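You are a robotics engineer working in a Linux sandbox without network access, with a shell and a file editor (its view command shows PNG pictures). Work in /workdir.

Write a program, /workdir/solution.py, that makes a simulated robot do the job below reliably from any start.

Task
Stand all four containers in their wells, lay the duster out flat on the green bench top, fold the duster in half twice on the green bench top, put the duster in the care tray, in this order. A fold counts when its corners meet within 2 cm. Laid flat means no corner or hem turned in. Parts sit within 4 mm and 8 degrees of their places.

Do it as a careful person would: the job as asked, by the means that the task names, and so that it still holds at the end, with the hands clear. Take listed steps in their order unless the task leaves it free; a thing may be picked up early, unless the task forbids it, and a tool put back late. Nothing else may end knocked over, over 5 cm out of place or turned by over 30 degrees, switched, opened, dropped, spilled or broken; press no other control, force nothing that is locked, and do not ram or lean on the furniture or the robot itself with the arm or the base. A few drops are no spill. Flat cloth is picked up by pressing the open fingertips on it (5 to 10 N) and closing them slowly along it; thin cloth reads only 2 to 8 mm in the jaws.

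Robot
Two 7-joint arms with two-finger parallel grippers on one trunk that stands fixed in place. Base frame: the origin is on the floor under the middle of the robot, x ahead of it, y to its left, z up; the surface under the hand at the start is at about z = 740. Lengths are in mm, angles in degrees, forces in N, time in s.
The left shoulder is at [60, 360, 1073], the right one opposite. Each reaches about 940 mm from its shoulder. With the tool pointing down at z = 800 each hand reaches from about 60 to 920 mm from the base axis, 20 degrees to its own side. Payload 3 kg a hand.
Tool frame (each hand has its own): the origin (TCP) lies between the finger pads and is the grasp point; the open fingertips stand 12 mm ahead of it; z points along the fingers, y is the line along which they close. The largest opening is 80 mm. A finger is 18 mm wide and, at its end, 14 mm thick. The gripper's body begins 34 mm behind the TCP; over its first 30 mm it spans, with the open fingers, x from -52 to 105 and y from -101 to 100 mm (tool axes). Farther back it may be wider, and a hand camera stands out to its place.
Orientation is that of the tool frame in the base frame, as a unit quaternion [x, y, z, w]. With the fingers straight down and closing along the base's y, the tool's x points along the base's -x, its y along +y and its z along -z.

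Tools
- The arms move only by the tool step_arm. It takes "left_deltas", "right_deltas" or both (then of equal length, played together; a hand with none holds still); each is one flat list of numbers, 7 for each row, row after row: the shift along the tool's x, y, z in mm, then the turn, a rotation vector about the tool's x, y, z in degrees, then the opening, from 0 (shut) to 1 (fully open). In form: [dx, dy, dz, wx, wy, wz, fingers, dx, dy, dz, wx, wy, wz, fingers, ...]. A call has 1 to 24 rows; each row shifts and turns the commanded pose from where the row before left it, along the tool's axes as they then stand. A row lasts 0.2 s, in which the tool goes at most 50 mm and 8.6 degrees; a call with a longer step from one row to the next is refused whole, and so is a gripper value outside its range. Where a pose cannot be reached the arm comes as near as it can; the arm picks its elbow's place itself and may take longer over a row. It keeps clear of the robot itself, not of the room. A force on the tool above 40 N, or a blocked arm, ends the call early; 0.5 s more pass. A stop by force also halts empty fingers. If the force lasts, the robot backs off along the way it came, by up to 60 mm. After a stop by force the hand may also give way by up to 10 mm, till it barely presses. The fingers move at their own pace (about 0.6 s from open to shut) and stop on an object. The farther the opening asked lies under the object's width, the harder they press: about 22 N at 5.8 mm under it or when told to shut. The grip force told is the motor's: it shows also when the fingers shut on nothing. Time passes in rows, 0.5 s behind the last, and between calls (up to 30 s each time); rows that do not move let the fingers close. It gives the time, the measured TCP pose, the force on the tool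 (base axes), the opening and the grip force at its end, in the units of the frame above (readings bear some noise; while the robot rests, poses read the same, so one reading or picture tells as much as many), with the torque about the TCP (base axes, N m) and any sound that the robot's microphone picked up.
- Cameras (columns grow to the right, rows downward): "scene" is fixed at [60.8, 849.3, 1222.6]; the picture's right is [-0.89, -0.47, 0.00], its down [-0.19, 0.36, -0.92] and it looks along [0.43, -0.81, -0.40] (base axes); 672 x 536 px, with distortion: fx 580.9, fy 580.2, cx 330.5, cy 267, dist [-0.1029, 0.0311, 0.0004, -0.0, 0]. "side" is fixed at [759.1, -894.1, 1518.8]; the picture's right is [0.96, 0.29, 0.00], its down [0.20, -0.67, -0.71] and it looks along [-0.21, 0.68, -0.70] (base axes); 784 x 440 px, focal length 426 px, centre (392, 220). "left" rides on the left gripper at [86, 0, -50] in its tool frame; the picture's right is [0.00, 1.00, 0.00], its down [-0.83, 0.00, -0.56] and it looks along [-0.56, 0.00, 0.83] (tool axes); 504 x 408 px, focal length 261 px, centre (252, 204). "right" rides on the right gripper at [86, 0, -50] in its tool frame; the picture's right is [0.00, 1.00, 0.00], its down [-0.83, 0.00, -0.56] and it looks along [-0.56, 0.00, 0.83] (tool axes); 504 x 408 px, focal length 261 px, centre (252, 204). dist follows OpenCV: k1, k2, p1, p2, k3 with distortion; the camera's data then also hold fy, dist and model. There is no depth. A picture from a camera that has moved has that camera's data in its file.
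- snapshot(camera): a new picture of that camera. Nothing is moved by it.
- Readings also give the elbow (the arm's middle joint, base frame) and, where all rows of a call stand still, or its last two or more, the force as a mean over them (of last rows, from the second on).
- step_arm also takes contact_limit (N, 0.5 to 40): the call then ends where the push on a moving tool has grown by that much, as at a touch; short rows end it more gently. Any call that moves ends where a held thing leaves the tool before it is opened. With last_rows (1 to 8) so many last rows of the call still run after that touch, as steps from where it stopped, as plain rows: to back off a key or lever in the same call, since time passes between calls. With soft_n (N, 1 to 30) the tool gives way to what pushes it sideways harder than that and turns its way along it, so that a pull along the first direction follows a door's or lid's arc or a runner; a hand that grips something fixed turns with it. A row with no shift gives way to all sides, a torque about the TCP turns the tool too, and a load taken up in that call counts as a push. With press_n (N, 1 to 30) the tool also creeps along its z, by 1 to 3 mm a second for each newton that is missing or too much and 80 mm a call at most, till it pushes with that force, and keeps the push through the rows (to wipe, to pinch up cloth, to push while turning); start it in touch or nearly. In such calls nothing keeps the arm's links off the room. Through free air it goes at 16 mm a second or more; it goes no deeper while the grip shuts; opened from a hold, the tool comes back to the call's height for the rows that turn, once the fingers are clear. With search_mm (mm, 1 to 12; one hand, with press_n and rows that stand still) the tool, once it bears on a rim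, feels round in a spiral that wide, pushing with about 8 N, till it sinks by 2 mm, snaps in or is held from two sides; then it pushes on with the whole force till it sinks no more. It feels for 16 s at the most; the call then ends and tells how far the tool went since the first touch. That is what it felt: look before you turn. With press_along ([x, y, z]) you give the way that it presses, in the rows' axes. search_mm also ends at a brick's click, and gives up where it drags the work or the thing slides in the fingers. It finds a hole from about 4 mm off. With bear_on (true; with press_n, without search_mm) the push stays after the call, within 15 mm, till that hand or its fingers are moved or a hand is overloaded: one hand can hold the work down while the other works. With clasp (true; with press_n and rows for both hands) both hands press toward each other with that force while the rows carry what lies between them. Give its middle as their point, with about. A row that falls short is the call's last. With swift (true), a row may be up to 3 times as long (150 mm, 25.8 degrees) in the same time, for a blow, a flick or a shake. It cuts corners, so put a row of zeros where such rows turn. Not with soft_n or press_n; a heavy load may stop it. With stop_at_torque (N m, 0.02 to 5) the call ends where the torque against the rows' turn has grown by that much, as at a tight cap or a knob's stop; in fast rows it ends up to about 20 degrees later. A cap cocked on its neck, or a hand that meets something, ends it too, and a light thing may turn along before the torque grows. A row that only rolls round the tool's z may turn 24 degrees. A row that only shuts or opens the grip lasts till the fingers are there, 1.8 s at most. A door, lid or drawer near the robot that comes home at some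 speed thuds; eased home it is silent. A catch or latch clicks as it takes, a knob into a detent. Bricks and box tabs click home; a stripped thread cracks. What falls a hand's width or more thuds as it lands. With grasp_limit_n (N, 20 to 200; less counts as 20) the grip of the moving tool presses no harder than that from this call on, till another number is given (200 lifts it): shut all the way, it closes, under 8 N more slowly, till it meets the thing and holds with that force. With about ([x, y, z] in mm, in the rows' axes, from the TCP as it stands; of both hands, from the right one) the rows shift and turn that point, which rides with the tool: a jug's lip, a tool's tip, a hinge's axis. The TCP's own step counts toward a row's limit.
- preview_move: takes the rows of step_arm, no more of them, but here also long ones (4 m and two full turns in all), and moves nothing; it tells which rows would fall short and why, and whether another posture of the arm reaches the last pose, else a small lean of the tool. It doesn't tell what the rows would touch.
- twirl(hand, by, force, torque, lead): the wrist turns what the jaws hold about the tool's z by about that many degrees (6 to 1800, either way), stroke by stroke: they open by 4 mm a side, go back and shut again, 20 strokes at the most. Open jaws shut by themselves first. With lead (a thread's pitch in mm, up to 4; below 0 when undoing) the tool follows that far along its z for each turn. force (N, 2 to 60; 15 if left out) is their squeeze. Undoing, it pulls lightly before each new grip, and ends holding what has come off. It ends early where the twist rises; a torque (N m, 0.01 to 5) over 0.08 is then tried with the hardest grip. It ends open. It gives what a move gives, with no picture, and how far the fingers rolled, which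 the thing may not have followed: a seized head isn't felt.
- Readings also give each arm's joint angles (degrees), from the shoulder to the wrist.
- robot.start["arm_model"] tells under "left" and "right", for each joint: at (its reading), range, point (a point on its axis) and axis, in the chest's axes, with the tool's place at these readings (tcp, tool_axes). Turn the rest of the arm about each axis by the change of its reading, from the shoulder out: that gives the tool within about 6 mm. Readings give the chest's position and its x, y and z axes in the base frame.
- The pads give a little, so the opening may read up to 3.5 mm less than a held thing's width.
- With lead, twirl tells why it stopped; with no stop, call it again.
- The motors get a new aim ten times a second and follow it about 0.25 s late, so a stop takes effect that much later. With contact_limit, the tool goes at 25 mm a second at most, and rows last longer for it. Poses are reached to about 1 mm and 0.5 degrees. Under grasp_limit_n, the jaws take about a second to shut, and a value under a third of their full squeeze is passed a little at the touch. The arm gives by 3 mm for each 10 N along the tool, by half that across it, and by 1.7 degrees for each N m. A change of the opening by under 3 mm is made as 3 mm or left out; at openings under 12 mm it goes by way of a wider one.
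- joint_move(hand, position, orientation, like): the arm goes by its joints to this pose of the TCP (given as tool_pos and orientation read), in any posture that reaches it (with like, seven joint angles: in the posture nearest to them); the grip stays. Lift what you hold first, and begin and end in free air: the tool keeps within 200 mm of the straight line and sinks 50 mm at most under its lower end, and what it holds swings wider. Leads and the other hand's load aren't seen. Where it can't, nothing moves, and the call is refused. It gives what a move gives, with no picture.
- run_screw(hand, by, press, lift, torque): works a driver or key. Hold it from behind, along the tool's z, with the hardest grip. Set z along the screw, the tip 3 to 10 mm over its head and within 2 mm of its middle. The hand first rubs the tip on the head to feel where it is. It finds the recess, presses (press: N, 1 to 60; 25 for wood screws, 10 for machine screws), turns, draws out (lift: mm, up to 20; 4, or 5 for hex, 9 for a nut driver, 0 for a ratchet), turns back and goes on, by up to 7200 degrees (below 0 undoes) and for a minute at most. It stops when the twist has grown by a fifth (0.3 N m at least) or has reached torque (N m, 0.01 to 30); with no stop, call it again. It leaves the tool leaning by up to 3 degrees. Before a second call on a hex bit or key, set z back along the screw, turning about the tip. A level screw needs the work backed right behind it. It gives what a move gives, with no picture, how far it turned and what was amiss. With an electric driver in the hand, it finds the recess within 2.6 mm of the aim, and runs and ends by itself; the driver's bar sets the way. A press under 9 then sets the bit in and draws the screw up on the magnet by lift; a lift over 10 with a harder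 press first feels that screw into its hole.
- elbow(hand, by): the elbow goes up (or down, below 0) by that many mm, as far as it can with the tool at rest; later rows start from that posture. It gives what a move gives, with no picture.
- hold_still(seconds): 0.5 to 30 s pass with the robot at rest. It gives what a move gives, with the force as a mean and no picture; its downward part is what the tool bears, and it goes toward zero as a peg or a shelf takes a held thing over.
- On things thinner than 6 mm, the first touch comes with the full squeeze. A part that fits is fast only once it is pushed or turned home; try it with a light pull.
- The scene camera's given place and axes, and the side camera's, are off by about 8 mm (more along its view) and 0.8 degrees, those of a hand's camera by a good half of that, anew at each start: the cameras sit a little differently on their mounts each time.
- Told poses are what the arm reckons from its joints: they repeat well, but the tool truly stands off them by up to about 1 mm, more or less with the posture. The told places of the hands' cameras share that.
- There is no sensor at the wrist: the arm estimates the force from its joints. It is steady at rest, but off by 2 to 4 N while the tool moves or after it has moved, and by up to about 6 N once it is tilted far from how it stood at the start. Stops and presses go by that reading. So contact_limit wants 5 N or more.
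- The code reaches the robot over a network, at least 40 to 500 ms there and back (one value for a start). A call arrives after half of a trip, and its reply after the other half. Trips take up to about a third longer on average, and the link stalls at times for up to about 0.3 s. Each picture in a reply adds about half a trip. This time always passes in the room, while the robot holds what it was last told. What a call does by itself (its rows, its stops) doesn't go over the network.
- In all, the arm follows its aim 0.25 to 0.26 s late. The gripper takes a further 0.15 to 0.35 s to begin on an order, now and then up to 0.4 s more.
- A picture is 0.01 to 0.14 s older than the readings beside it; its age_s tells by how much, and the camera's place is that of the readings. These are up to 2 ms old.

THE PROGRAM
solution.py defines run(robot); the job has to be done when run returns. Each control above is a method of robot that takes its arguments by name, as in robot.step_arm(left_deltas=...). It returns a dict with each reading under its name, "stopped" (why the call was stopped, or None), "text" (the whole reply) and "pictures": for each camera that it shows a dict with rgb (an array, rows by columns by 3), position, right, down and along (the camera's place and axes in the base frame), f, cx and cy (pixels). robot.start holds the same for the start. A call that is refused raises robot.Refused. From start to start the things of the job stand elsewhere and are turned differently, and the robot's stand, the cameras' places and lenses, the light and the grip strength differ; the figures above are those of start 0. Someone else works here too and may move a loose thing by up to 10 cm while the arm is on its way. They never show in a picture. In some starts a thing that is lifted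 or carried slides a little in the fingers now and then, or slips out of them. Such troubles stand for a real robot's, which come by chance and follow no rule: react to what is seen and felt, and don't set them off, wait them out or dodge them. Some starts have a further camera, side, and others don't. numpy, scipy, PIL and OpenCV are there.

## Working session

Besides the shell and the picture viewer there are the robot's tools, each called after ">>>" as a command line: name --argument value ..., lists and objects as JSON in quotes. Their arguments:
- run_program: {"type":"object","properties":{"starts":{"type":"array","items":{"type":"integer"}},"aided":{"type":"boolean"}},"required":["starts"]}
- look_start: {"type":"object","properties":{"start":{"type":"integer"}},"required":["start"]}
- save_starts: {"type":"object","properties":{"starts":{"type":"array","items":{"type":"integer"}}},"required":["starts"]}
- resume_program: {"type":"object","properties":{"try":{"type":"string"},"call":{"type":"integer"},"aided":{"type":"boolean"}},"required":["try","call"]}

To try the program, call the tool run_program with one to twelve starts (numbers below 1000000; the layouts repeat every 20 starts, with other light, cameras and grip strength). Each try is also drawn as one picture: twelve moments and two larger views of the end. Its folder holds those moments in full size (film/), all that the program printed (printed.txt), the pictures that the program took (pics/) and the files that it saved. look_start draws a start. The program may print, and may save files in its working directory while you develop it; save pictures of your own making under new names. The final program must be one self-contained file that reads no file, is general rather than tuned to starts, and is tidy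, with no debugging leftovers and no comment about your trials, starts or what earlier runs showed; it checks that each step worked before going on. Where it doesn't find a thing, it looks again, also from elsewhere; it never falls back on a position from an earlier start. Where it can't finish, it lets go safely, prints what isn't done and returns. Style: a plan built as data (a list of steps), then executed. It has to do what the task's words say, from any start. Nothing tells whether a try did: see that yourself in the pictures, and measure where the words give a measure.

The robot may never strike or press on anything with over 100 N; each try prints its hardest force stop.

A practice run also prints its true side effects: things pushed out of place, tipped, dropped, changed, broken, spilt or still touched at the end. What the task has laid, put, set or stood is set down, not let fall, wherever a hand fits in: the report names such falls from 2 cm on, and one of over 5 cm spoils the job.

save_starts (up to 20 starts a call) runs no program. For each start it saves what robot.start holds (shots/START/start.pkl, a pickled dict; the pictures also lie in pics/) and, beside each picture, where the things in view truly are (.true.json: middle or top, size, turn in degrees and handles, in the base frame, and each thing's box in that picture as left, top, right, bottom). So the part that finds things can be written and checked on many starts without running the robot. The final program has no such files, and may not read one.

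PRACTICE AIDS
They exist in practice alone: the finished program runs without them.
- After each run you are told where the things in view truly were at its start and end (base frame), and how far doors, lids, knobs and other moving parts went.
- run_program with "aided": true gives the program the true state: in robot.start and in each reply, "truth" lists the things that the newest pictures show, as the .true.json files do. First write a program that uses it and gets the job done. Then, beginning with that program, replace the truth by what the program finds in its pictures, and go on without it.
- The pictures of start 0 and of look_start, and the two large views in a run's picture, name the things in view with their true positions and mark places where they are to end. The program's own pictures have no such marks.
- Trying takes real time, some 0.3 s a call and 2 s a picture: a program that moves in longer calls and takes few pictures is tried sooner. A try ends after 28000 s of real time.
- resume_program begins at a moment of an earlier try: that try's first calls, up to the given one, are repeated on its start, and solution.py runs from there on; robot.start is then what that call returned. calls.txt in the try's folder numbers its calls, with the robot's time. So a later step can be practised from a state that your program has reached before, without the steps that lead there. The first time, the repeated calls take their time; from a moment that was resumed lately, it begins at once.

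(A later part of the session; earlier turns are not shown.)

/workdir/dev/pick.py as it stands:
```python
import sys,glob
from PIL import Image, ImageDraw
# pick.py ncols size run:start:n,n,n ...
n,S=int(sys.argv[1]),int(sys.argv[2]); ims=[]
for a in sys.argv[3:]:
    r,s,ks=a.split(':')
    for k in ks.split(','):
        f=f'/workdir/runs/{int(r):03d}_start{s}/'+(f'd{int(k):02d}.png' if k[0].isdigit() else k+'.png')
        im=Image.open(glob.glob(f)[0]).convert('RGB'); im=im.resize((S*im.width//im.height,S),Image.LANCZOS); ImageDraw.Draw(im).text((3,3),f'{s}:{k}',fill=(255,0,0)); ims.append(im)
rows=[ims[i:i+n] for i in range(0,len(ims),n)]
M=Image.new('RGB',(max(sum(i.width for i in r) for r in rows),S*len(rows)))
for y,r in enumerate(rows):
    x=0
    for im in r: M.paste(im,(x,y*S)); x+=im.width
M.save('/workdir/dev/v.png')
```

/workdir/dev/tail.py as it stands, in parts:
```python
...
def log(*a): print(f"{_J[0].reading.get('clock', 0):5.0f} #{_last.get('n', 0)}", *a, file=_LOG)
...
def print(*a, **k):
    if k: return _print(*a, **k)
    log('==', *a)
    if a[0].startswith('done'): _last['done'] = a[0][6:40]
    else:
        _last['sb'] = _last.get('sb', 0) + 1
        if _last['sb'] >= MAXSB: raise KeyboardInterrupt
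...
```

View /workdir/dev/v.png

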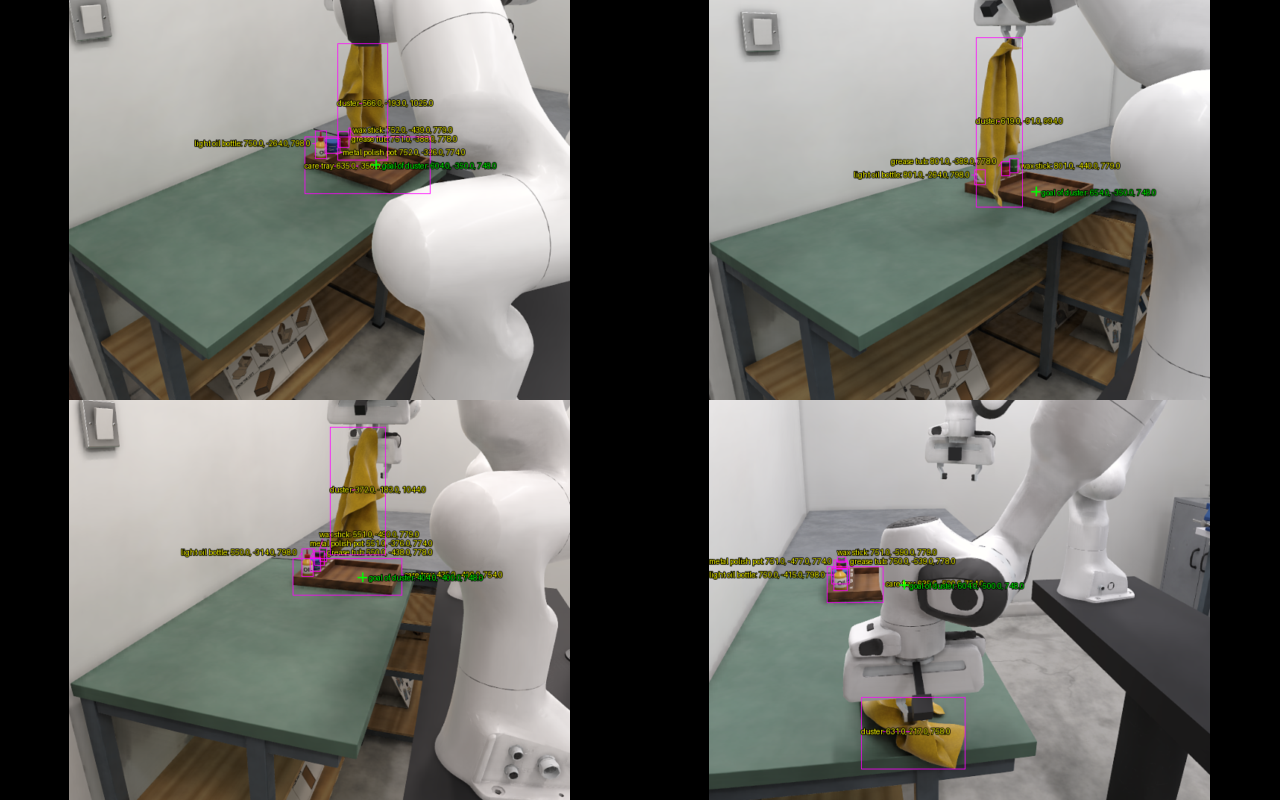

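```bash
cd /workdir && python3 dev/mark.py 5 300 71:3:34-39 71:9:20-28 71:1:27-31 && grep -E "cloth (3[4-9]) " runs/071_start3/log.txt | cut -c1-230;  grep -E "cloth (2[0-8]) |slide" runs/071_start9/log.txt | cut -c1-230
```

```text
 1406 #493 cloth 34 flatten whole 1 area 0.96 L [306.1 314.7] W [315.2 300.5] ang -0.8 stray 10.4 blunt 8.9 hems 1 near [41.  40.4] T (381,189,1) (397,-115,17) (689,-122,13) (693,180,2) sides [305. 292. 302. 312.] max 438 open 0.9
 1428 #501 cloth 35 flatten whole 1 area 0.97 L [314.4 314. ] W [312.2 307.5] ang 17.6 stray 4.9 blunt 10.6 hems 2 near [83.5 -7.2] T (630,224,1) (345,117,17) (422,-167,8) (721,-70,2) sides [305. 294. 314. 308.] max 443 open 0.98 
 1483 #516 cloth 36 flatten whole 1 area 0.98 L [314.6 314. ] W [317.8 305.3] ang 0.0 stray 4.8 blunt 10.3 hems 2 near [38.4 42.5] T (696,184,1) (391,173,17) (381,-127,8) (693,-120,4) sides [306. 300. 312. 304.] max 443 open 0.98 
 1531 #531 cloth 37 flatten whole 1 area 0.98 L [315.8 313. ] W [318.8 305.2] ang 1.2 stray 5.0 blunt 10.4 hems 2 near [43.7 42.2] T (695,185,1) (391,169,17) (387,-132,8) (700,-117,4) sides [305. 301. 313. 302.] max 442 open 0.98 
 1579 #546 cloth 38 flatten whole 1 area 0.98 L [313.6 313.5] W [320.4 303.3] ang 1.7 stray 4.6 blunt 10.4 hems 1 near [45.2 40.5] T (695,183,1) (389,166,17) (388,-136,8) (700,-116,4) sides [307. 302. 313. 299.] max 443 open 0.98 
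 1602 #554 cloth 39 flatten whole 1 area 0.99 L [318.6 314. ] W [314.1 310.3] ang -18.7 stray 3.5 blunt 8.8 hems 2 near [-11.8  87. ] T (427,231,1) (344,-60,17) (626,-165,9) (722,127,3) sides [303. 301. 307. 313.] max 443 open 0.9
  501 #239 slide [520.3  88.2] 0 -> [526.5   0. ] -7.9
  772 #336 cloth 20 flatten whole 1 area 0.94 L [308.2 311.5] W [289.9 317.4] ang -1.6 stray 15.9 blunt 12.2 hems 1 near [18.2 32.3] T (676,156,10) (365,148,3) (354,-142,1) (651,-145,15) sides [311. 290. 297. 302.] max 439 open 0.
  772 #336 slide [523.2   4.2] 0 -> [526.5   0. ] 73.2
  793 #344 cloth 21 flatten whole 0 area 0.97 L [312.2 312.9] W [308.1 311.3] ang -20.6 stray 4.1 blunt 11.0 hems 2 near [-15.6  89.7] T (429,193,11) (324,-88,2) (618,-203,1) (708,77,15) sides [300. 316. 294. 302.] max 439 open 0.
  794 #346 cloth 22 flatten whole 1 area 0.97 L [311.8 313. ] W [308.  311.2] ang -20.6 stray 3.8 blunt 11.0 hems 2 near [-15.4  89.8] T (429,193,11) (324,-88,2) (618,-203,1) (708,77,15) sides [300. 316. 294. 302.] max 439 open 0.
  794 #346 slide [524.5  -1.8] 0 -> [526.5   0. ] -53.6
  814 #353 cloth 23 flatten whole 0 area 0.97 L [312.6 314.8] W [307.  312.8] ang 18.9 stray 3.5 blunt 10.7 hems 6 near [ 80.5 -17.6] T (614,198,11) (323,96,3) (422,-197,1) (700,-89,15) sides [308. 309. 299. 300.] max 439 open 0.9
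  815 #355 cloth 24 flatten whole 1 area 0.97 L [312.1 314.9] W [306.7 312.6] ang 19.0 stray 3.5 blunt 10.4 hems 2 near [ 80.7 -17.9] T (614,198,11) (323,96,3) (422,-197,1) (700,-89,15) sides [308. 309. 299. 300.] max 439 open 0.9
  815 #355 slide [520.9   2.6] 0 -> [526.5   0. ] 55.2
  834 #362 cloth 25 flatten whole 0 area 0.98 L [312.6 314. ] W [310.5 313. ] ang -17.3 stray 4.2 blunt 11.2 hems 2 near [-7.2 81.7] T (421,191,11) (332,-98,2) (632,-196,1) (707,91,15) sides [303. 316. 297. 303.] max 441 open 0.99
  835 #364 cloth 26 flatten whole 1 area 0.98 L [312.8 313.8] W [310.6 312.9] ang -17.3 stray 4.7 blunt 11.4 hems 2 near [-7.6 81.6] T (421,191,11) (332,-98,2) (632,-196,1) (707,91,15) sides [303. 316. 297. 303.] max 441 open 0.99
  878 #379 cloth 27 flatten whole 1 area 0.99 L [314.5 317.2] W [311.3 315.5] ang 0.4 stray 2.7 blunt 10.0 hems 2 near [35.3 29.2] T (369,150,7) (376,-159,1) (690,-160,1) (675,141,15) sides [309. 314. 302. 306.] max 446 open 0.99 
  922 #394 cloth 28 flatten whole 1 area 0.81 L [229.2 285.5] W [312.6 322.1] ang -13.0 stray 31.2 blunt 14.1 hems 3 near [21.8 47.8] T (385,149,1) (351,-151,4) (581,-216,1) (650,78,15) sides [302. 239. 302. 275.] max 414 open 0.8
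```

View /workdir/dev/v.png

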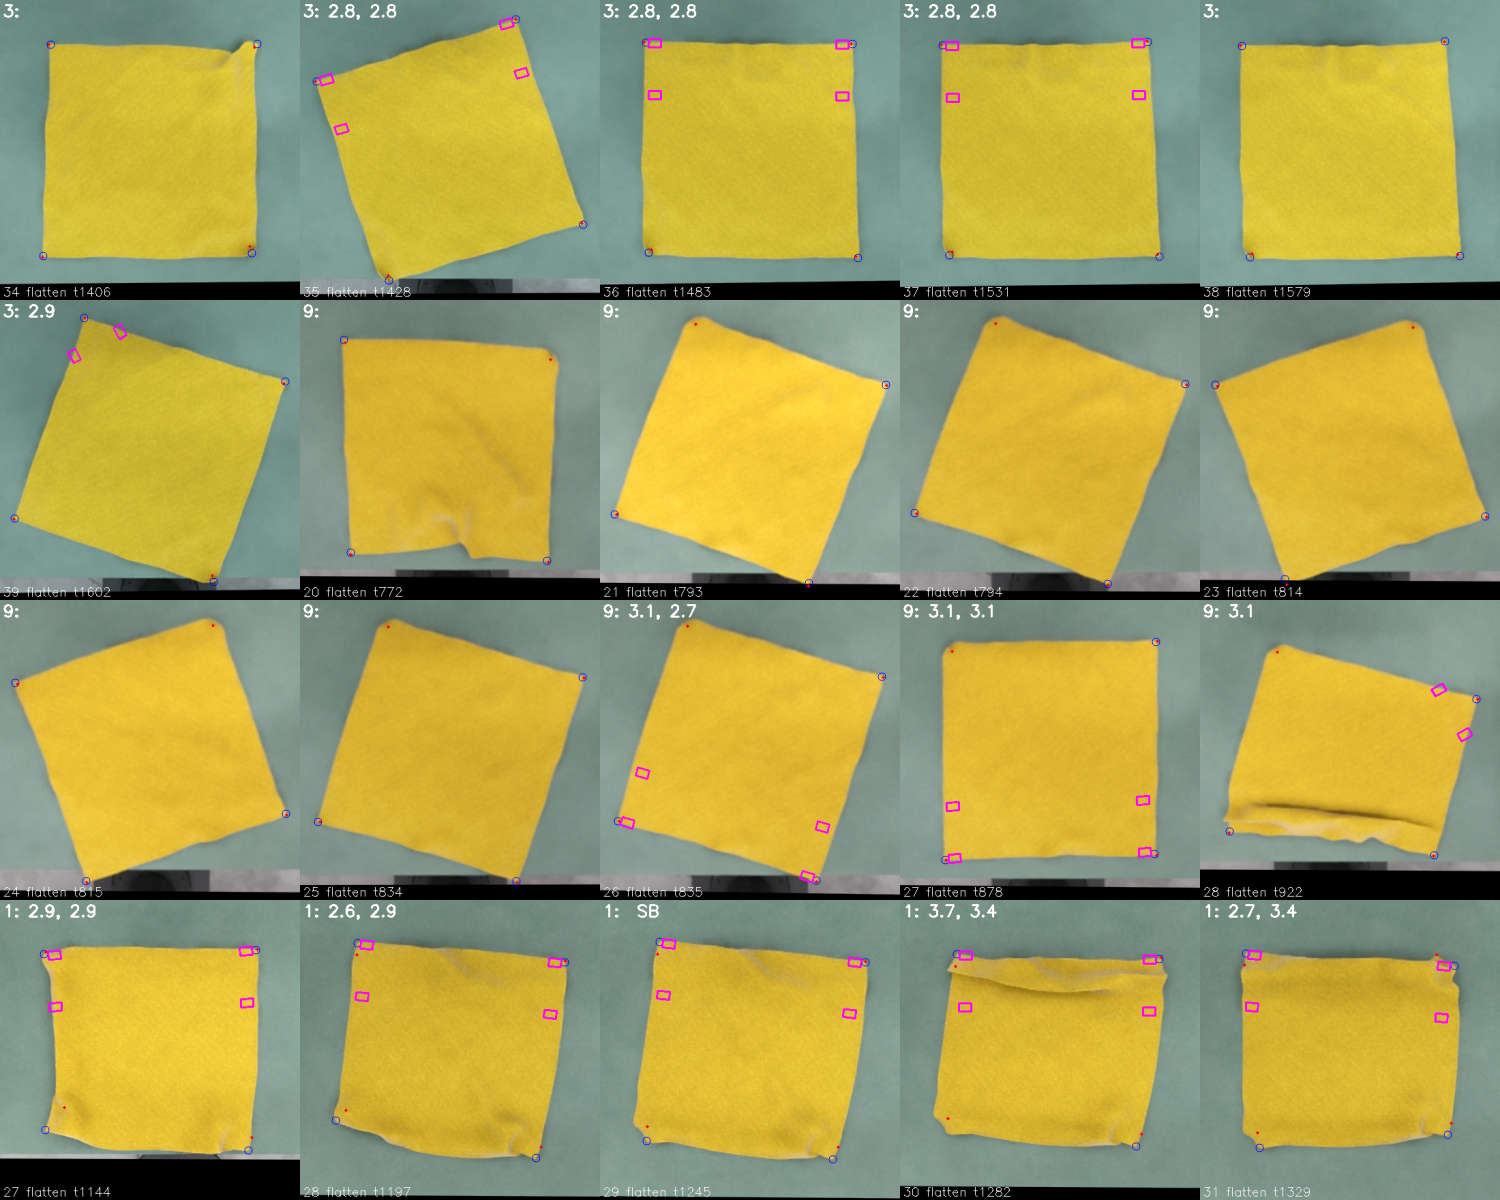

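```bash
cd /workdir && python3 - <<'E'
import re,glob
for d in sorted(glob.glob('runs/071_start*'),key=lambda s:int(s.split('start')[1])):
    out=[]
    for l in open(d+'/log.txt'):
        m=re.search(r'cloth (\d+) (\w+) whole . area ([\d.]+).*blunt ([\d.inf]+).* T (.*?) sides',l)
        if m and float(m[3])>.84:
            z=[int(c.split(',')[2]) for c in re.findall(r'\(([^)]*)\)',m[5])]
            out.append(f"{m[1]}:{m[3][1:]}/b{float(m[4]):.0f}{z}".replace(' ',''))
    print(d[-2:],*out)
E
grep -E "cloth (39|4[0-6]) " runs/071_start1/log.txt | cut -c1-260; grep -E "cloth (1[6-9]|2[0-3]) " runs/071_start7/log.txt | cut -c1-260; grep -A8 -E "cloth 40 " runs/071_start11/log.txt | cut -c1-260; python3 dev/pick.py 4 380 71:1:41,46 71:7:18,20,21,22,23 71:4:22,23,24,25,29
```

```text
t0
t1 27:.88/b12[1,2,1,1] 28:.91/b16[1,1,1,1] 29:.92/b18[1,1,1,1] 31:.85/b19[1,1,1,1] 32:.85/b10[1,1,1,1] 33:.93/b6[1,1,1,8] 34:.93/b6[1,2,1,1] 35:.89/b5[1,3,1,2] 38:.98/b8[1,1,1,1] 39:.99/b5[1,1,1,1] 40:.99/b4[1,1,1,1] 44:.00/b2[3,12,4,5] 45:.00/b2[3,12,4,5]
t2 8:.88/b7[1,3,1,1] 9:.99/b7[1,4,1,3] 10:.99/b7[1,4,1,3]
t3 34:.96/b9[1,17,13,2] 35:.97/b11[1,17,8,2] 36:.98/b10[1,17,8,4] 37:.98/b10[1,17,8,4] 38:.98/b10[1,17,8,4] 39:.99/b9[1,17,9,3]
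t4 16:.95/b5[1,1,5,14] 17:.94/b9[1,1,6,15] 18:.00/b4[1,1,6,12] 19:.00/b4[1,1,6,12]
t5 16:.90/b8[1,3,2,8] 17:.93/b6[1,1,2,8] 18:.99/b5[1,6,5,8] 19:.99/b6[1,6,5,8]
t6 41:.89/b13[1,1,7,21] 42:.92/b11[1,1,4,13] 44:.93/b10[1,1,5,17] 49:.91/b14[1,7,5,18]
t7 16:.98/b5[2,8,2,2] 17:.98/b5[2,8,2,2]
t8
t9 20:.94/b12[10,3,1,15] 21:.97/b11[11,2,1,15] 22:.97/b11[11,2,1,15] 23:.97/b11[11,3,1,15] 24:.97/b10[11,3,1,15] 25:.98/b11[11,2,1,15] 26:.98/b11[11,2,1,15] 27:.99/b10[7,1,1,15]
10
11 38:.86/b14[1,1,1,1] 39:.99/b6[1,1,5,1] 40:.99/b6[1,1,5,1]
 1664 #588 cloth 39 flatten whole 1 area 0.99 L [313.9 313.1] W [317.  317.5] ang 4.3 stray 2.4 blunt 4.8 hems 4 near [50.3 32.6] T (493,-183,1) (473,133,1) (784,158,1) (805,-151,1) sides [317. 312. 310. 314.] max 448 open 1.0 top 8
 1666 #590 cloth 40 fold_in_half whole 1 area 0.99 L [313.9 313. ] W [316.8 317.6] ang 4.3 stray 2.5 blunt 4.5 hems 4 near [50.2 32.6] T (493,-183,1) (473,133,1) (784,158,1) (805,-151,1) sides [317. 312. 310. 314.] max 448 open 1.0 top 8
 1704 #602 cloth 41 see_strip whole 1 area 0.51 L [159.7 157.2] W [325.  319.4] ang -0.5 stray 1.4 blunt 4.3 hems 2 near [74.6 79.2] T (518,-161,2) (521,156,2) (523,162,1) (519,-153,1) sides [317.   6. 315.   8.] max 323 open 0.52 top 6
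 1713 #606 cloth 42 flatten whole 1 area 0.51 L [159.7 157. ] W [325.  319.3] ang -0.5 stray 1.6 blunt 4.0 hems 2 near [74.4 79.4] T (518,-161,2) (521,156,2) (523,162,1) (519,-153,1) sides [317.   6. 315.   8.] max 323 open 0.52 top 6
 1761 #621 cloth 43 flatten whole 1 area 0.51 L [158.4 162.7] W [312.3 329.6] ang 11.8 stray 4.0 blunt 9.3 hems 2 near [221.  149.5] T (736,-179,2) (665,131,3) (593,118,2) (661,-185,2) sides [318.  73. 311.  75.] max 330 open 0.53 top 35
 1810 #637 cloth 44 flatten whole 1 area 1.00 L [315.2 317.3] W [315.3 317.5] ang 1.2 stray 2.0 blunt 2.4 hems 4 near [42.2 31.2] T (798,-157,3) (785,159,12) (474,154,4) (484,-159,5) sides [316. 311. 313. 314.] max 449 open 1.0 top 12
 1812 #639 cloth 45 fold_in_half whole 1 area 1.00 L [315.4 317.1] W [315.3 317.6] ang 1.2 stray 2.2 blunt 1.9 hems 4 near [42.2 31.2] T (798,-157,3) (785,159,12) (474,154,4) (484,-159,5) sides [316. 311. 313. 314.] max 449 open 1.0 top 12
 1848 #651 cloth 46 see_strip whole 1 area 0.51 L [158.4 159. ] W [323.4 318.7] ang 0.2 stray 1.8 blunt 3.0 hems 2 near [76.2 74.3] T (520,-161,1) (519,158,1) (517,160,5) (519,-155,7) sides [319.   5. 315.   9.] max 321 open 0.51 top 7
  769 #336 cloth 16 flatten whole 1 area 0.98 L [316.5 311.6] W [313.7 309.8] ang 2.8 stray 3.4 blunt 5.3 hems 3 near [52.2 42.9] T (445,-140,2) (751,-121,8) (739,190,2) (433,174,2) sides [307. 311. 306. 314.] max 442 open 0.99 top 10
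  770 #338 cloth 17 fold_in_half whole 1 area 0.98 L [316.6 311.8] W [313.7 309.8] ang 2.7 stray 3.0 blunt 5.2 hems 3 near [52.5 43.3] T (445,-140,2) (751,-121,8) (739,190,2) (433,174,2) sides [307. 311. 306. 314.] max 442 open 0.99 top 10
  806 #350 cloth 18 see_strip whole 1 area 0.50 L [159.4 158. ] W [322.  313.3] ang 0.1 stray 3.3 blunt 5.6 hems 2 near [73.7 74.6] T (469,-128,2) (474,-123,1) (471,194,1) (467,188,5) sides [  7. 317.   8. 316.] max 322 open 0.52 top 13
  808 #352 cloth 19 see_strip whole 1 area 0.51 L [159.3 158.2] W [322.1 313.5] ang 0.1 stray 3.1 blunt 5.8 hems 2 near [73.5 74.3] T (469,-128,2) (474,-123,1) (471,194,1) (467,188,5) sides [  7. 317.   8. 316.] max 322 open 0.52 top 13
  829 #360 cloth 20 see_strip whole 1 area 0.50 L [314.3 320.5] W [158.9 157.9] ang 0.2 stray 3.2 blunt 5.3 hems 2 near [-13.8 -18.7] T (372,75,3) (378,70,-3) (692,73,1) (687,77,5) sides [ 10. 314.   8. 315.] max 320 open 0.51 top 11
  846 #366 cloth 21 fold_again whole 0 area 0.29 L [168.5 162.1] W [147.1 175.9] ang 2.3 stray 73.3 blunt 7.7 hems 0 near [117.5 110.2] T (571,54,111) (585,65,89) (664,91,1) (646,99,6) sides [ 28. 121.  20. 137.] max 149 open 0.27 top 115
  846 #367 cloth 22 fold_again whole 0 area 0.23 L [206.3  69.4] W [185.3 190.1] ang 12.7 stray 59.1 blunt 21.2 hems 0 near [105.5 135.6] T (571,55,111) (585,65,89) (664,91,1) (646,99,6) sides [ 28. 121.  20. 136.] max 148 open 0.27 top 115
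  867 #376 cloth 23 flatten whole 1 area 0.27 L [156.2 168. ] W [158.6 176.9] ang 1.3 stray 17.9 blunt 18.5 hems 0 near [123.  113.5] T (678,61,5) (648,57,14) (664,91,1) (647,100,5) sides [32. 40. 20. 50.] max 50 open 0.28 top 32
 1591 #599 cloth 40 fold_in_half whole 1 area 0.99 L [313.2 318.6] W [316.9 312.1] ang 4.6 stray 3.5 blunt 5.9 hems 4 near [35.9  6.1] T (278,-161,1) (587,-134,1) (559,175,5) (250,151,1) sides [310. 310. 310. 313.] max 441 open 1.0 top 8
 1591 #599 pinch {'left': ([405.0, 153.0], 95), 'right': ([430.0, -134.0], 95)}
 1613 #603   pinched [2.8, 2.9]
 1621 #606   REACH ['left hand out of reach, approached as far as the arm can: row 5 (row 5: the arm would meet the other arm; short by 22.0 mm and 0.0 degrees)', 'right hand out of reach, approached as far as the arm can: row 5 (row 5: the arm would meet the 
 1621 #606 == setback in 'fold the duster in half': the left hand fell short of [454. 145. 762.]
 1634 #611    joint_move left [-3.9, -31.8, -20.0, 149.8, -11.8, 60.8, -75.4] [ 400.4  520.1 1060.1]
 1640 #613    joint_move right [-4.0, -31.7, -20.1, 149.7, -11.5, 60.9, -75.6] [ 400.3 -520.1 1060.3]
 1644 #615 cloth 41 fold_in_half whole 1 area 0.32 L [ 99.3 101.4] W [314.9 322.8] ang -0.4 stray 2.2 blunt 3.7 hems 2 near [-5.7 -4.4] T (226,-157,-57) (227,-155,-59) (237,151,-54) (229,150,-54) sides [  3. 306.   8. 307.] max 308 open 0.36 top 9
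 1644 #615 == setback in 'fold the duster in half': the duster no longer lies flat
```

View /workdir/dev/v.png

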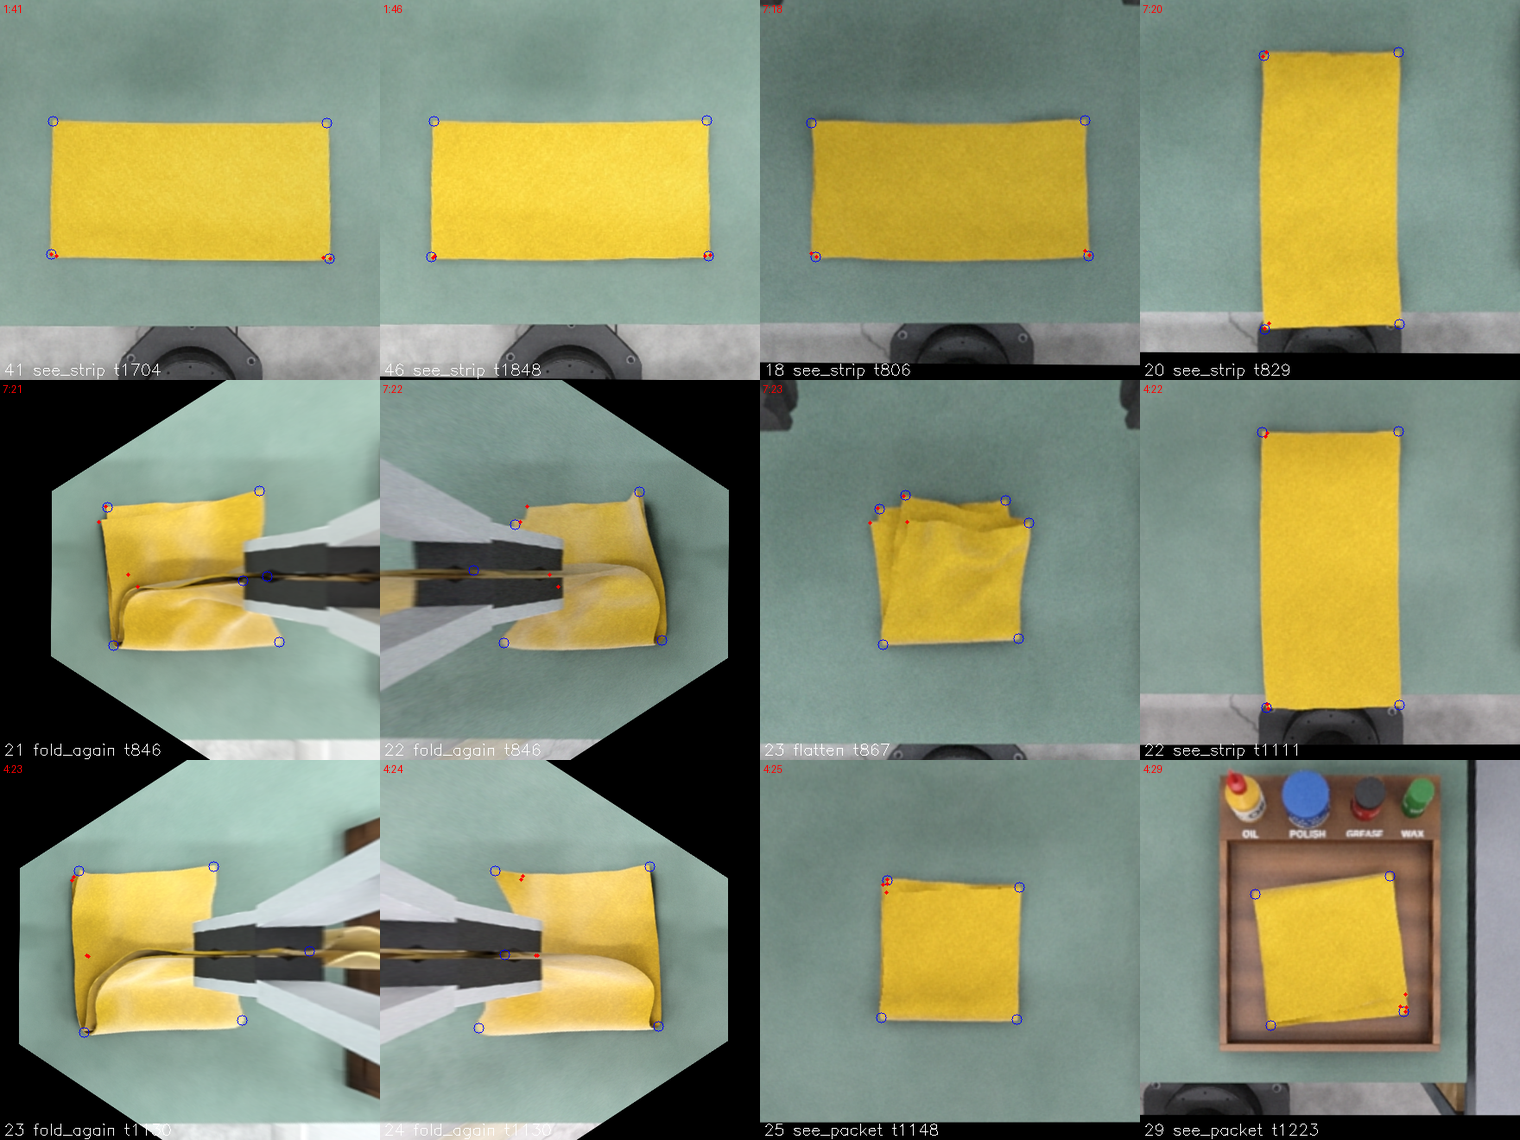

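```bash
cd /workdir && grep -vE "sight (grease|polish|oil)" runs/071_start0/log.txt | cut -c1-200 | head -70; grep -E "REACH" runs/071_start*/log.txt | sed -E 's/approached as far as the arm can//g' | cut -c5-420 | grep -v "too far" | head -20;  grep -c REACH runs/071_start*/log.txt
```

```text
   35 #25 survey front 389.8 end 438.5 wall 923.5 tray [ 584.8 -350.1] -0.06 T [585.0, -350.0, 754.0] mounts [5.88, 1.97, 7.49, -0.49, 0.08, 0.4] [-0.12, -1.77, -3.63, -0.09, -0.0, 0.29]
   35 #25 == done: survey the bench
   44 #28   sight wax stick [620.  289.5 740. ]  0.94 T [619.0, 290.0, 771.0] 
   47 #30   sight wax stick [619.3 288.4 740. ]  0.93 T [619.0, 290.0, 771.0] 
   47 #30 pick wax stick left [620.  289.5 782. ] yaw -30 lean 0 True merit 20
   50 #32   sight wax stick [619.2 288.  740. ]  0.92 T [619.0, 290.0, 771.0] 
   56 #34   touch False [619.6 287.6 780.7] [-0.7, -0.1, 1.0]
   60 #37   picked w 23.5
   66 #40   touch True [559.3  60.1 780.9] [-0.6, -0.3, 2.7]
   72 #44   set down [559.8  60.  782. ] yaw -30
   76 #46   sight wax stick [558.1  58.5 740. ]  0.93 T [558.0, 61.0, 771.0] 
   78 #48   sight wax stick [558.7  58.7 740. ]  0.95 T [558.0, 61.0, 771.0] 
   78 #48 pick wax stick right [558.7  58.7 782. ] yaw 30 lean 0 True merit 33
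   86 #51   sight wax stick [557.9  60.6 740. ]  0.92 T [558.0, 61.0, 771.0] 
   92 #53   touch False [558.6  60.2 781.1] [0.2, -0.2, 0.4]
   96 #56   picked w 23.2
  100 #57   STOP stopped in row 11 (right hand): the held thing left the tool; the commanded pose is now the measured one [ 400.9  520.  1060.1] [ 671.7 -339.8  906.2]
  100 #57 == setback in 'stand the wax stick in its well': stopped in row 11 (right hand): the held thing left the tool; the commanded pose is now the measured one
  107 #61   sight wax stick none [602.0, -288.0, 760.0]
  110 #63   sight wax stick none [602.0, -288.0, 760.0]
  118 #66   sight wax stick [ 583.1 -294.9  760. ] LYING 10 0.70 T [602.0, -288.0, 760.0] 90
  118 #66 pick wax stick right [ 612.7 -289.8  762.5] yaw 10 lean 0 False merit 25
  122 #68   sight wax stick [ 572.3 -291.5  760. ] LYING 8 0.79 T [602.0, -288.0, 760.0] 90
  128 #70   touch False [ 602.1 -287.4  761.7] [0.5, 0.5, 0.9]
  131 #72   STOP stopped in row 4 (right hand): the held thing left the tool; the commanded pose is now the measured one [ 401.3  519.2 1059.5] [ 601.9 -288.   846.7]
  131 #72 == setback in 'stand the wax stick in its well': stopped in row 4 (right hand): the held thing left the tool; the commanded pose is now the measured one
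  140 #76   sight wax stick none [610.0, -287.0, 760.0]
  143 #78   sight wax stick none [610.0, -287.0, 760.0]
  150 #81   sight wax stick [ 580.6 -297.9  760. ] LYING 18 0.71 T [610.0, -287.0, 760.0] 90
  150 #81 pick wax stick right [ 609.1 -288.5  762.5] yaw 18 lean 0 False merit 24
  154 #83   sight wax stick [ 579.2 -295.8  760. ] LYING 17 0.77 T [610.0, -287.0, 760.0] 90
  160 #85   touch False [ 608.7 -286.5  763.4] [-0.3, 0.0, 0.5]
  164 #87   picked w 22.7
  171 #90   touch True [559.8  59.5 754.9] [1.6, -0.2, -0.1]
  176 #94   set down [559.8  60.  754.5] yaw -60
  185 #97   sight wax stick [575.   27.7 752. ] LYING 119 0.78 T [560.0, 57.0, 752.0] 90
  187 #99   sight wax stick [575.3  27.5 752. ] LYING 119 0.79 T [560.0, 57.0, 752.0] 90
  187 #99 pick wax stick right [549.   75.8 759. ] yaw 119 lean 46 True merit 56
  196 #102   sight wax stick [576.3  26.1 752. ] LYING 120 0.81 T [560.0, 57.0, 752.0] 90
  201 #104   touch False [549.   73.9 759.6] [0.3, -0.4, 0.0]
  205 #106   STOP stopped in row 4 (right hand): the held thing left the tool; the commanded pose is now the measured one [ 399.9  519.5 1060.5] [548.8  74.1 852.6]
  205 #106 == setback in 'stand the wax stick in its well': stopped in row 4 (right hand): the held thing left the tool; the commanded pose is now the measured one
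  215 #110   sight wax stick [562.8  51.6 752. ] LYING 123 0.79 T [546.0, 80.0, 752.0] 90
  218 #112   sight wax stick [562.6  51.7 752. ] LYING 123 0.79 T [546.0, 80.0, 752.0] 90
  218 #112 pick wax stick right [546.3  76.9 754.5] yaw -57 lean 0 False merit 30
  224 #114    joint_move left [-3.9, -32.0, -20.2, 149.9, -11.8, 60.8, -75.4] [ 399.5  520.2 1059.9]
  229 #116   sight wax stick [561.3  53.  752. ] LYING 122 0.80 T [546.0, 80.0, 752.0] 90
  235 #118   touch False [544.7  78.  754.6] [0.8, 1.0, 0.2]
  239 #120   picked w 22.7
  251 #124   touch True [539.5 -20.4 754.8] [0.8, -0.6, -0.3]
  257 #128   set down [539.8 -20.  754.5] yaw 180
  265 #130    joint_move right [-4.1, -31.7, -19.8, 149.7, -11.9, 61.0, -75.4] [ 400.3 -519.7 1060.2]
  268 #132   sight wax stick [510.4 -27.2 752. ] LYING 0 0.78 T [542.0, -25.0, 752.0] 90
  271 #134   sight wax stick [514.5 -28.3 752. ] LYING 0 0.77 T [542.0, -25.0, 752.0] 90
  271 #134 pick wax stick right [565.4 -27.2 759. ] yaw 0 lean 46 True merit 57
  278 #137   sight wax stick [511.9 -26.2 752. ] LYING 1 0.82 T [542.0, -25.0, 752.0] 90
  284 #139   touch False [567.2 -25.6 759.3] [2.1, -2.1, 1.4]
  288 #141   picked w 23.0
  297 #144   touch True [554.   57.2 797.2] [0.4, 2.2, -1.8]
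  303 #148   set down [553.7  56.5 795. ] yaw 30
  314 #150    joint_move right [-4.1, -31.8, -19.9, 149.7, -11.7, 61.1, -75.4] [ 400.1 -519.7 1060.4]
  317 #152   sight wax stick [558.6  59.3 740. ]  0.95 T [559.0, 61.0, 771.0] 
  320 #154   sight wax stick [559.2  59.  740. ]  0.94 T [559.0, 61.0, 771.0] 
  320 #154 pick wax stick right [558.6  59.3 782. ] yaw 30 lean 0 True merit 33
  328 #157   sight wax stick [556.1  60.5 740. ]  0.93 T [559.0, 61.0, 771.0] 
  334 #159   touch False [556.4  61.2 781.4] [-0.2, -0.2, -0.1]
  338 #162   picked w 23.2
  341 #163   STOP stopped in row 10 (right hand): the held thing left the tool; the commanded pose is now the measured one [ 401.7  520.  1059.4] [ 661.7 -309.   902.9]
  341 #163 == setback in 'stand the wax stick in its well': stopped in row 10 (right hand): the held thing left the tool; the commanded pose is now the measured one
  349 #167   sight wax stick none [643.0, -290.0, 760.0]
/071_start1/log.txt:  127 #67   REACH ['right hand out of reach, : row 5 (row 5: joint 6 at its end (1 is at the shoulder); short by 5.0 mm and 0.0 degrees)'] [ 400.  519. 1058.] q [  6 -34 -29 150 -18  62 -70] [605. -42. 802.] q [ 31  42   0 128   0 -33   0]
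/071_start11/log.txt: 1621 #606   REACH ['left hand out of reach, : row 5 (row 5: the arm would meet the other arm; short by 22.0 mm and 0.0 degrees)', 'right hand out of reach, : row 5 (row 5: the arm would meet the other arm; short by 11.0 mm and 0.0 degrees)'] [292. 146. 849.] q [ -27  -79   92  164   89   78 -100] [ 303. -145.  848.] q [ -30  -82   93  162   90   81 -102]
runs/071_start0/log.txt:0
runs/071_start1/log.txt:1
runs/071_start10/log.txt:0
runs/071_start11/log.txt:1
runs/071_start2/log.txt:0
runs/071_start3/log.txt:0
runs/071_start4/log.txt:0
runs/071_start5/log.txt:0
runs/071_start6/log.txt:0
runs/071_start7/log.txt:0
runs/071_start8/log.txt:0
runs/071_start9/log.txt:0
```

```bash
cd /workdir && grep -vE "sight (grease|polish|oil)" runs/071_start0/log.txt | cut -c1-200 | tail -14; grep -h "wax.*180$" runs/0[67]*/log.txt | head -3; python3 - <<'E'
from PIL import Image
import pickle,numpy as np
ims=[]
for n in (51,68,83,102,116,137,173,175):
    try: im=Image.open(f'runs/071_start0/s{n:03d}.png')
    except: continue
    ims.append(im.crop((152,40,352,260)).resize((400,440),Image.LANCZOS))
W=Image.new('RGB',(1600,880))
for i,m in enumerate(ims): W.paste(m,(i%4*400,i//4*440))
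W.save('dev/v.png')
E
ls runs/071_start0/s1[67]*.png
```

```text
  352 #169   sight wax stick none [643.0, -290.0, 760.0]
  357 #171    joint_move left [-3.8, -31.8, -20.0, 149.7, -11.9, 61.0, -75.3] [ 400.3  519.7 1060.7]
  361 #173   sight wax stick [ 638.7 -282.   748. ]  0.70 T [643.0, -290.0, 760.0] 90
  361 #173 pick wax stick right [ 638.7 -282.   790. ] yaw 30 lean 0 True merit 23
  365 #175   sight wax stick [ 642.3 -322.1  760. ] LYING 90 0.78 T [643.0, -290.0, 760.0] 90
  365 #175 == setback in 'stand the wax stick in its well': the wax stick is not where it was
  372 #178    joint_move right [-4.1, -31.8, -19.9, 149.7, -11.9, 61.0, -75.3] [ 400.2 -520.3 1060.5]
  376 #180   sight wax stick none [643.0, -290.0, 760.0]
  378 #182   sight wax stick none [643.0, -290.0, 760.0]
  386 #185   sight wax stick [ 638.3 -281.6  748. ]  0.70 T [643.0, -290.0, 760.0] 90
  386 #185 pick wax stick right [ 638.3 -281.6  790. ] yaw 30 lean 0 True merit 22
  390 #187   sight wax stick [ 643.1 -321.7  760. ] LYING 91 0.78 T [643.0, -290.0, 760.0] 90
  390 #187 == setback in 'stand the wax stick in its well': the wax stick is not where it was
  395 #189 == not done: stand the wax stick in its well; stand the grease tub in its well; stand the polish pot in its well; stand the oil bottle in its well; lay the duster flat; fold the duster in h
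  147 #75   sight wax stick [612.9 -40.1 740. ]  0.96 T [613.0, -39.0, 771.0] 180
  155 #78   sight wax stick [612.3 -38.7 740. ]  0.94 T [613.0, -39.0, 771.0] 180
runs/071_start0/s161.png
runs/071_start0/s167.png
runs/071_start0/s169.png
runs/071_start0/s173.png
runs/071_start0/s175.png
```

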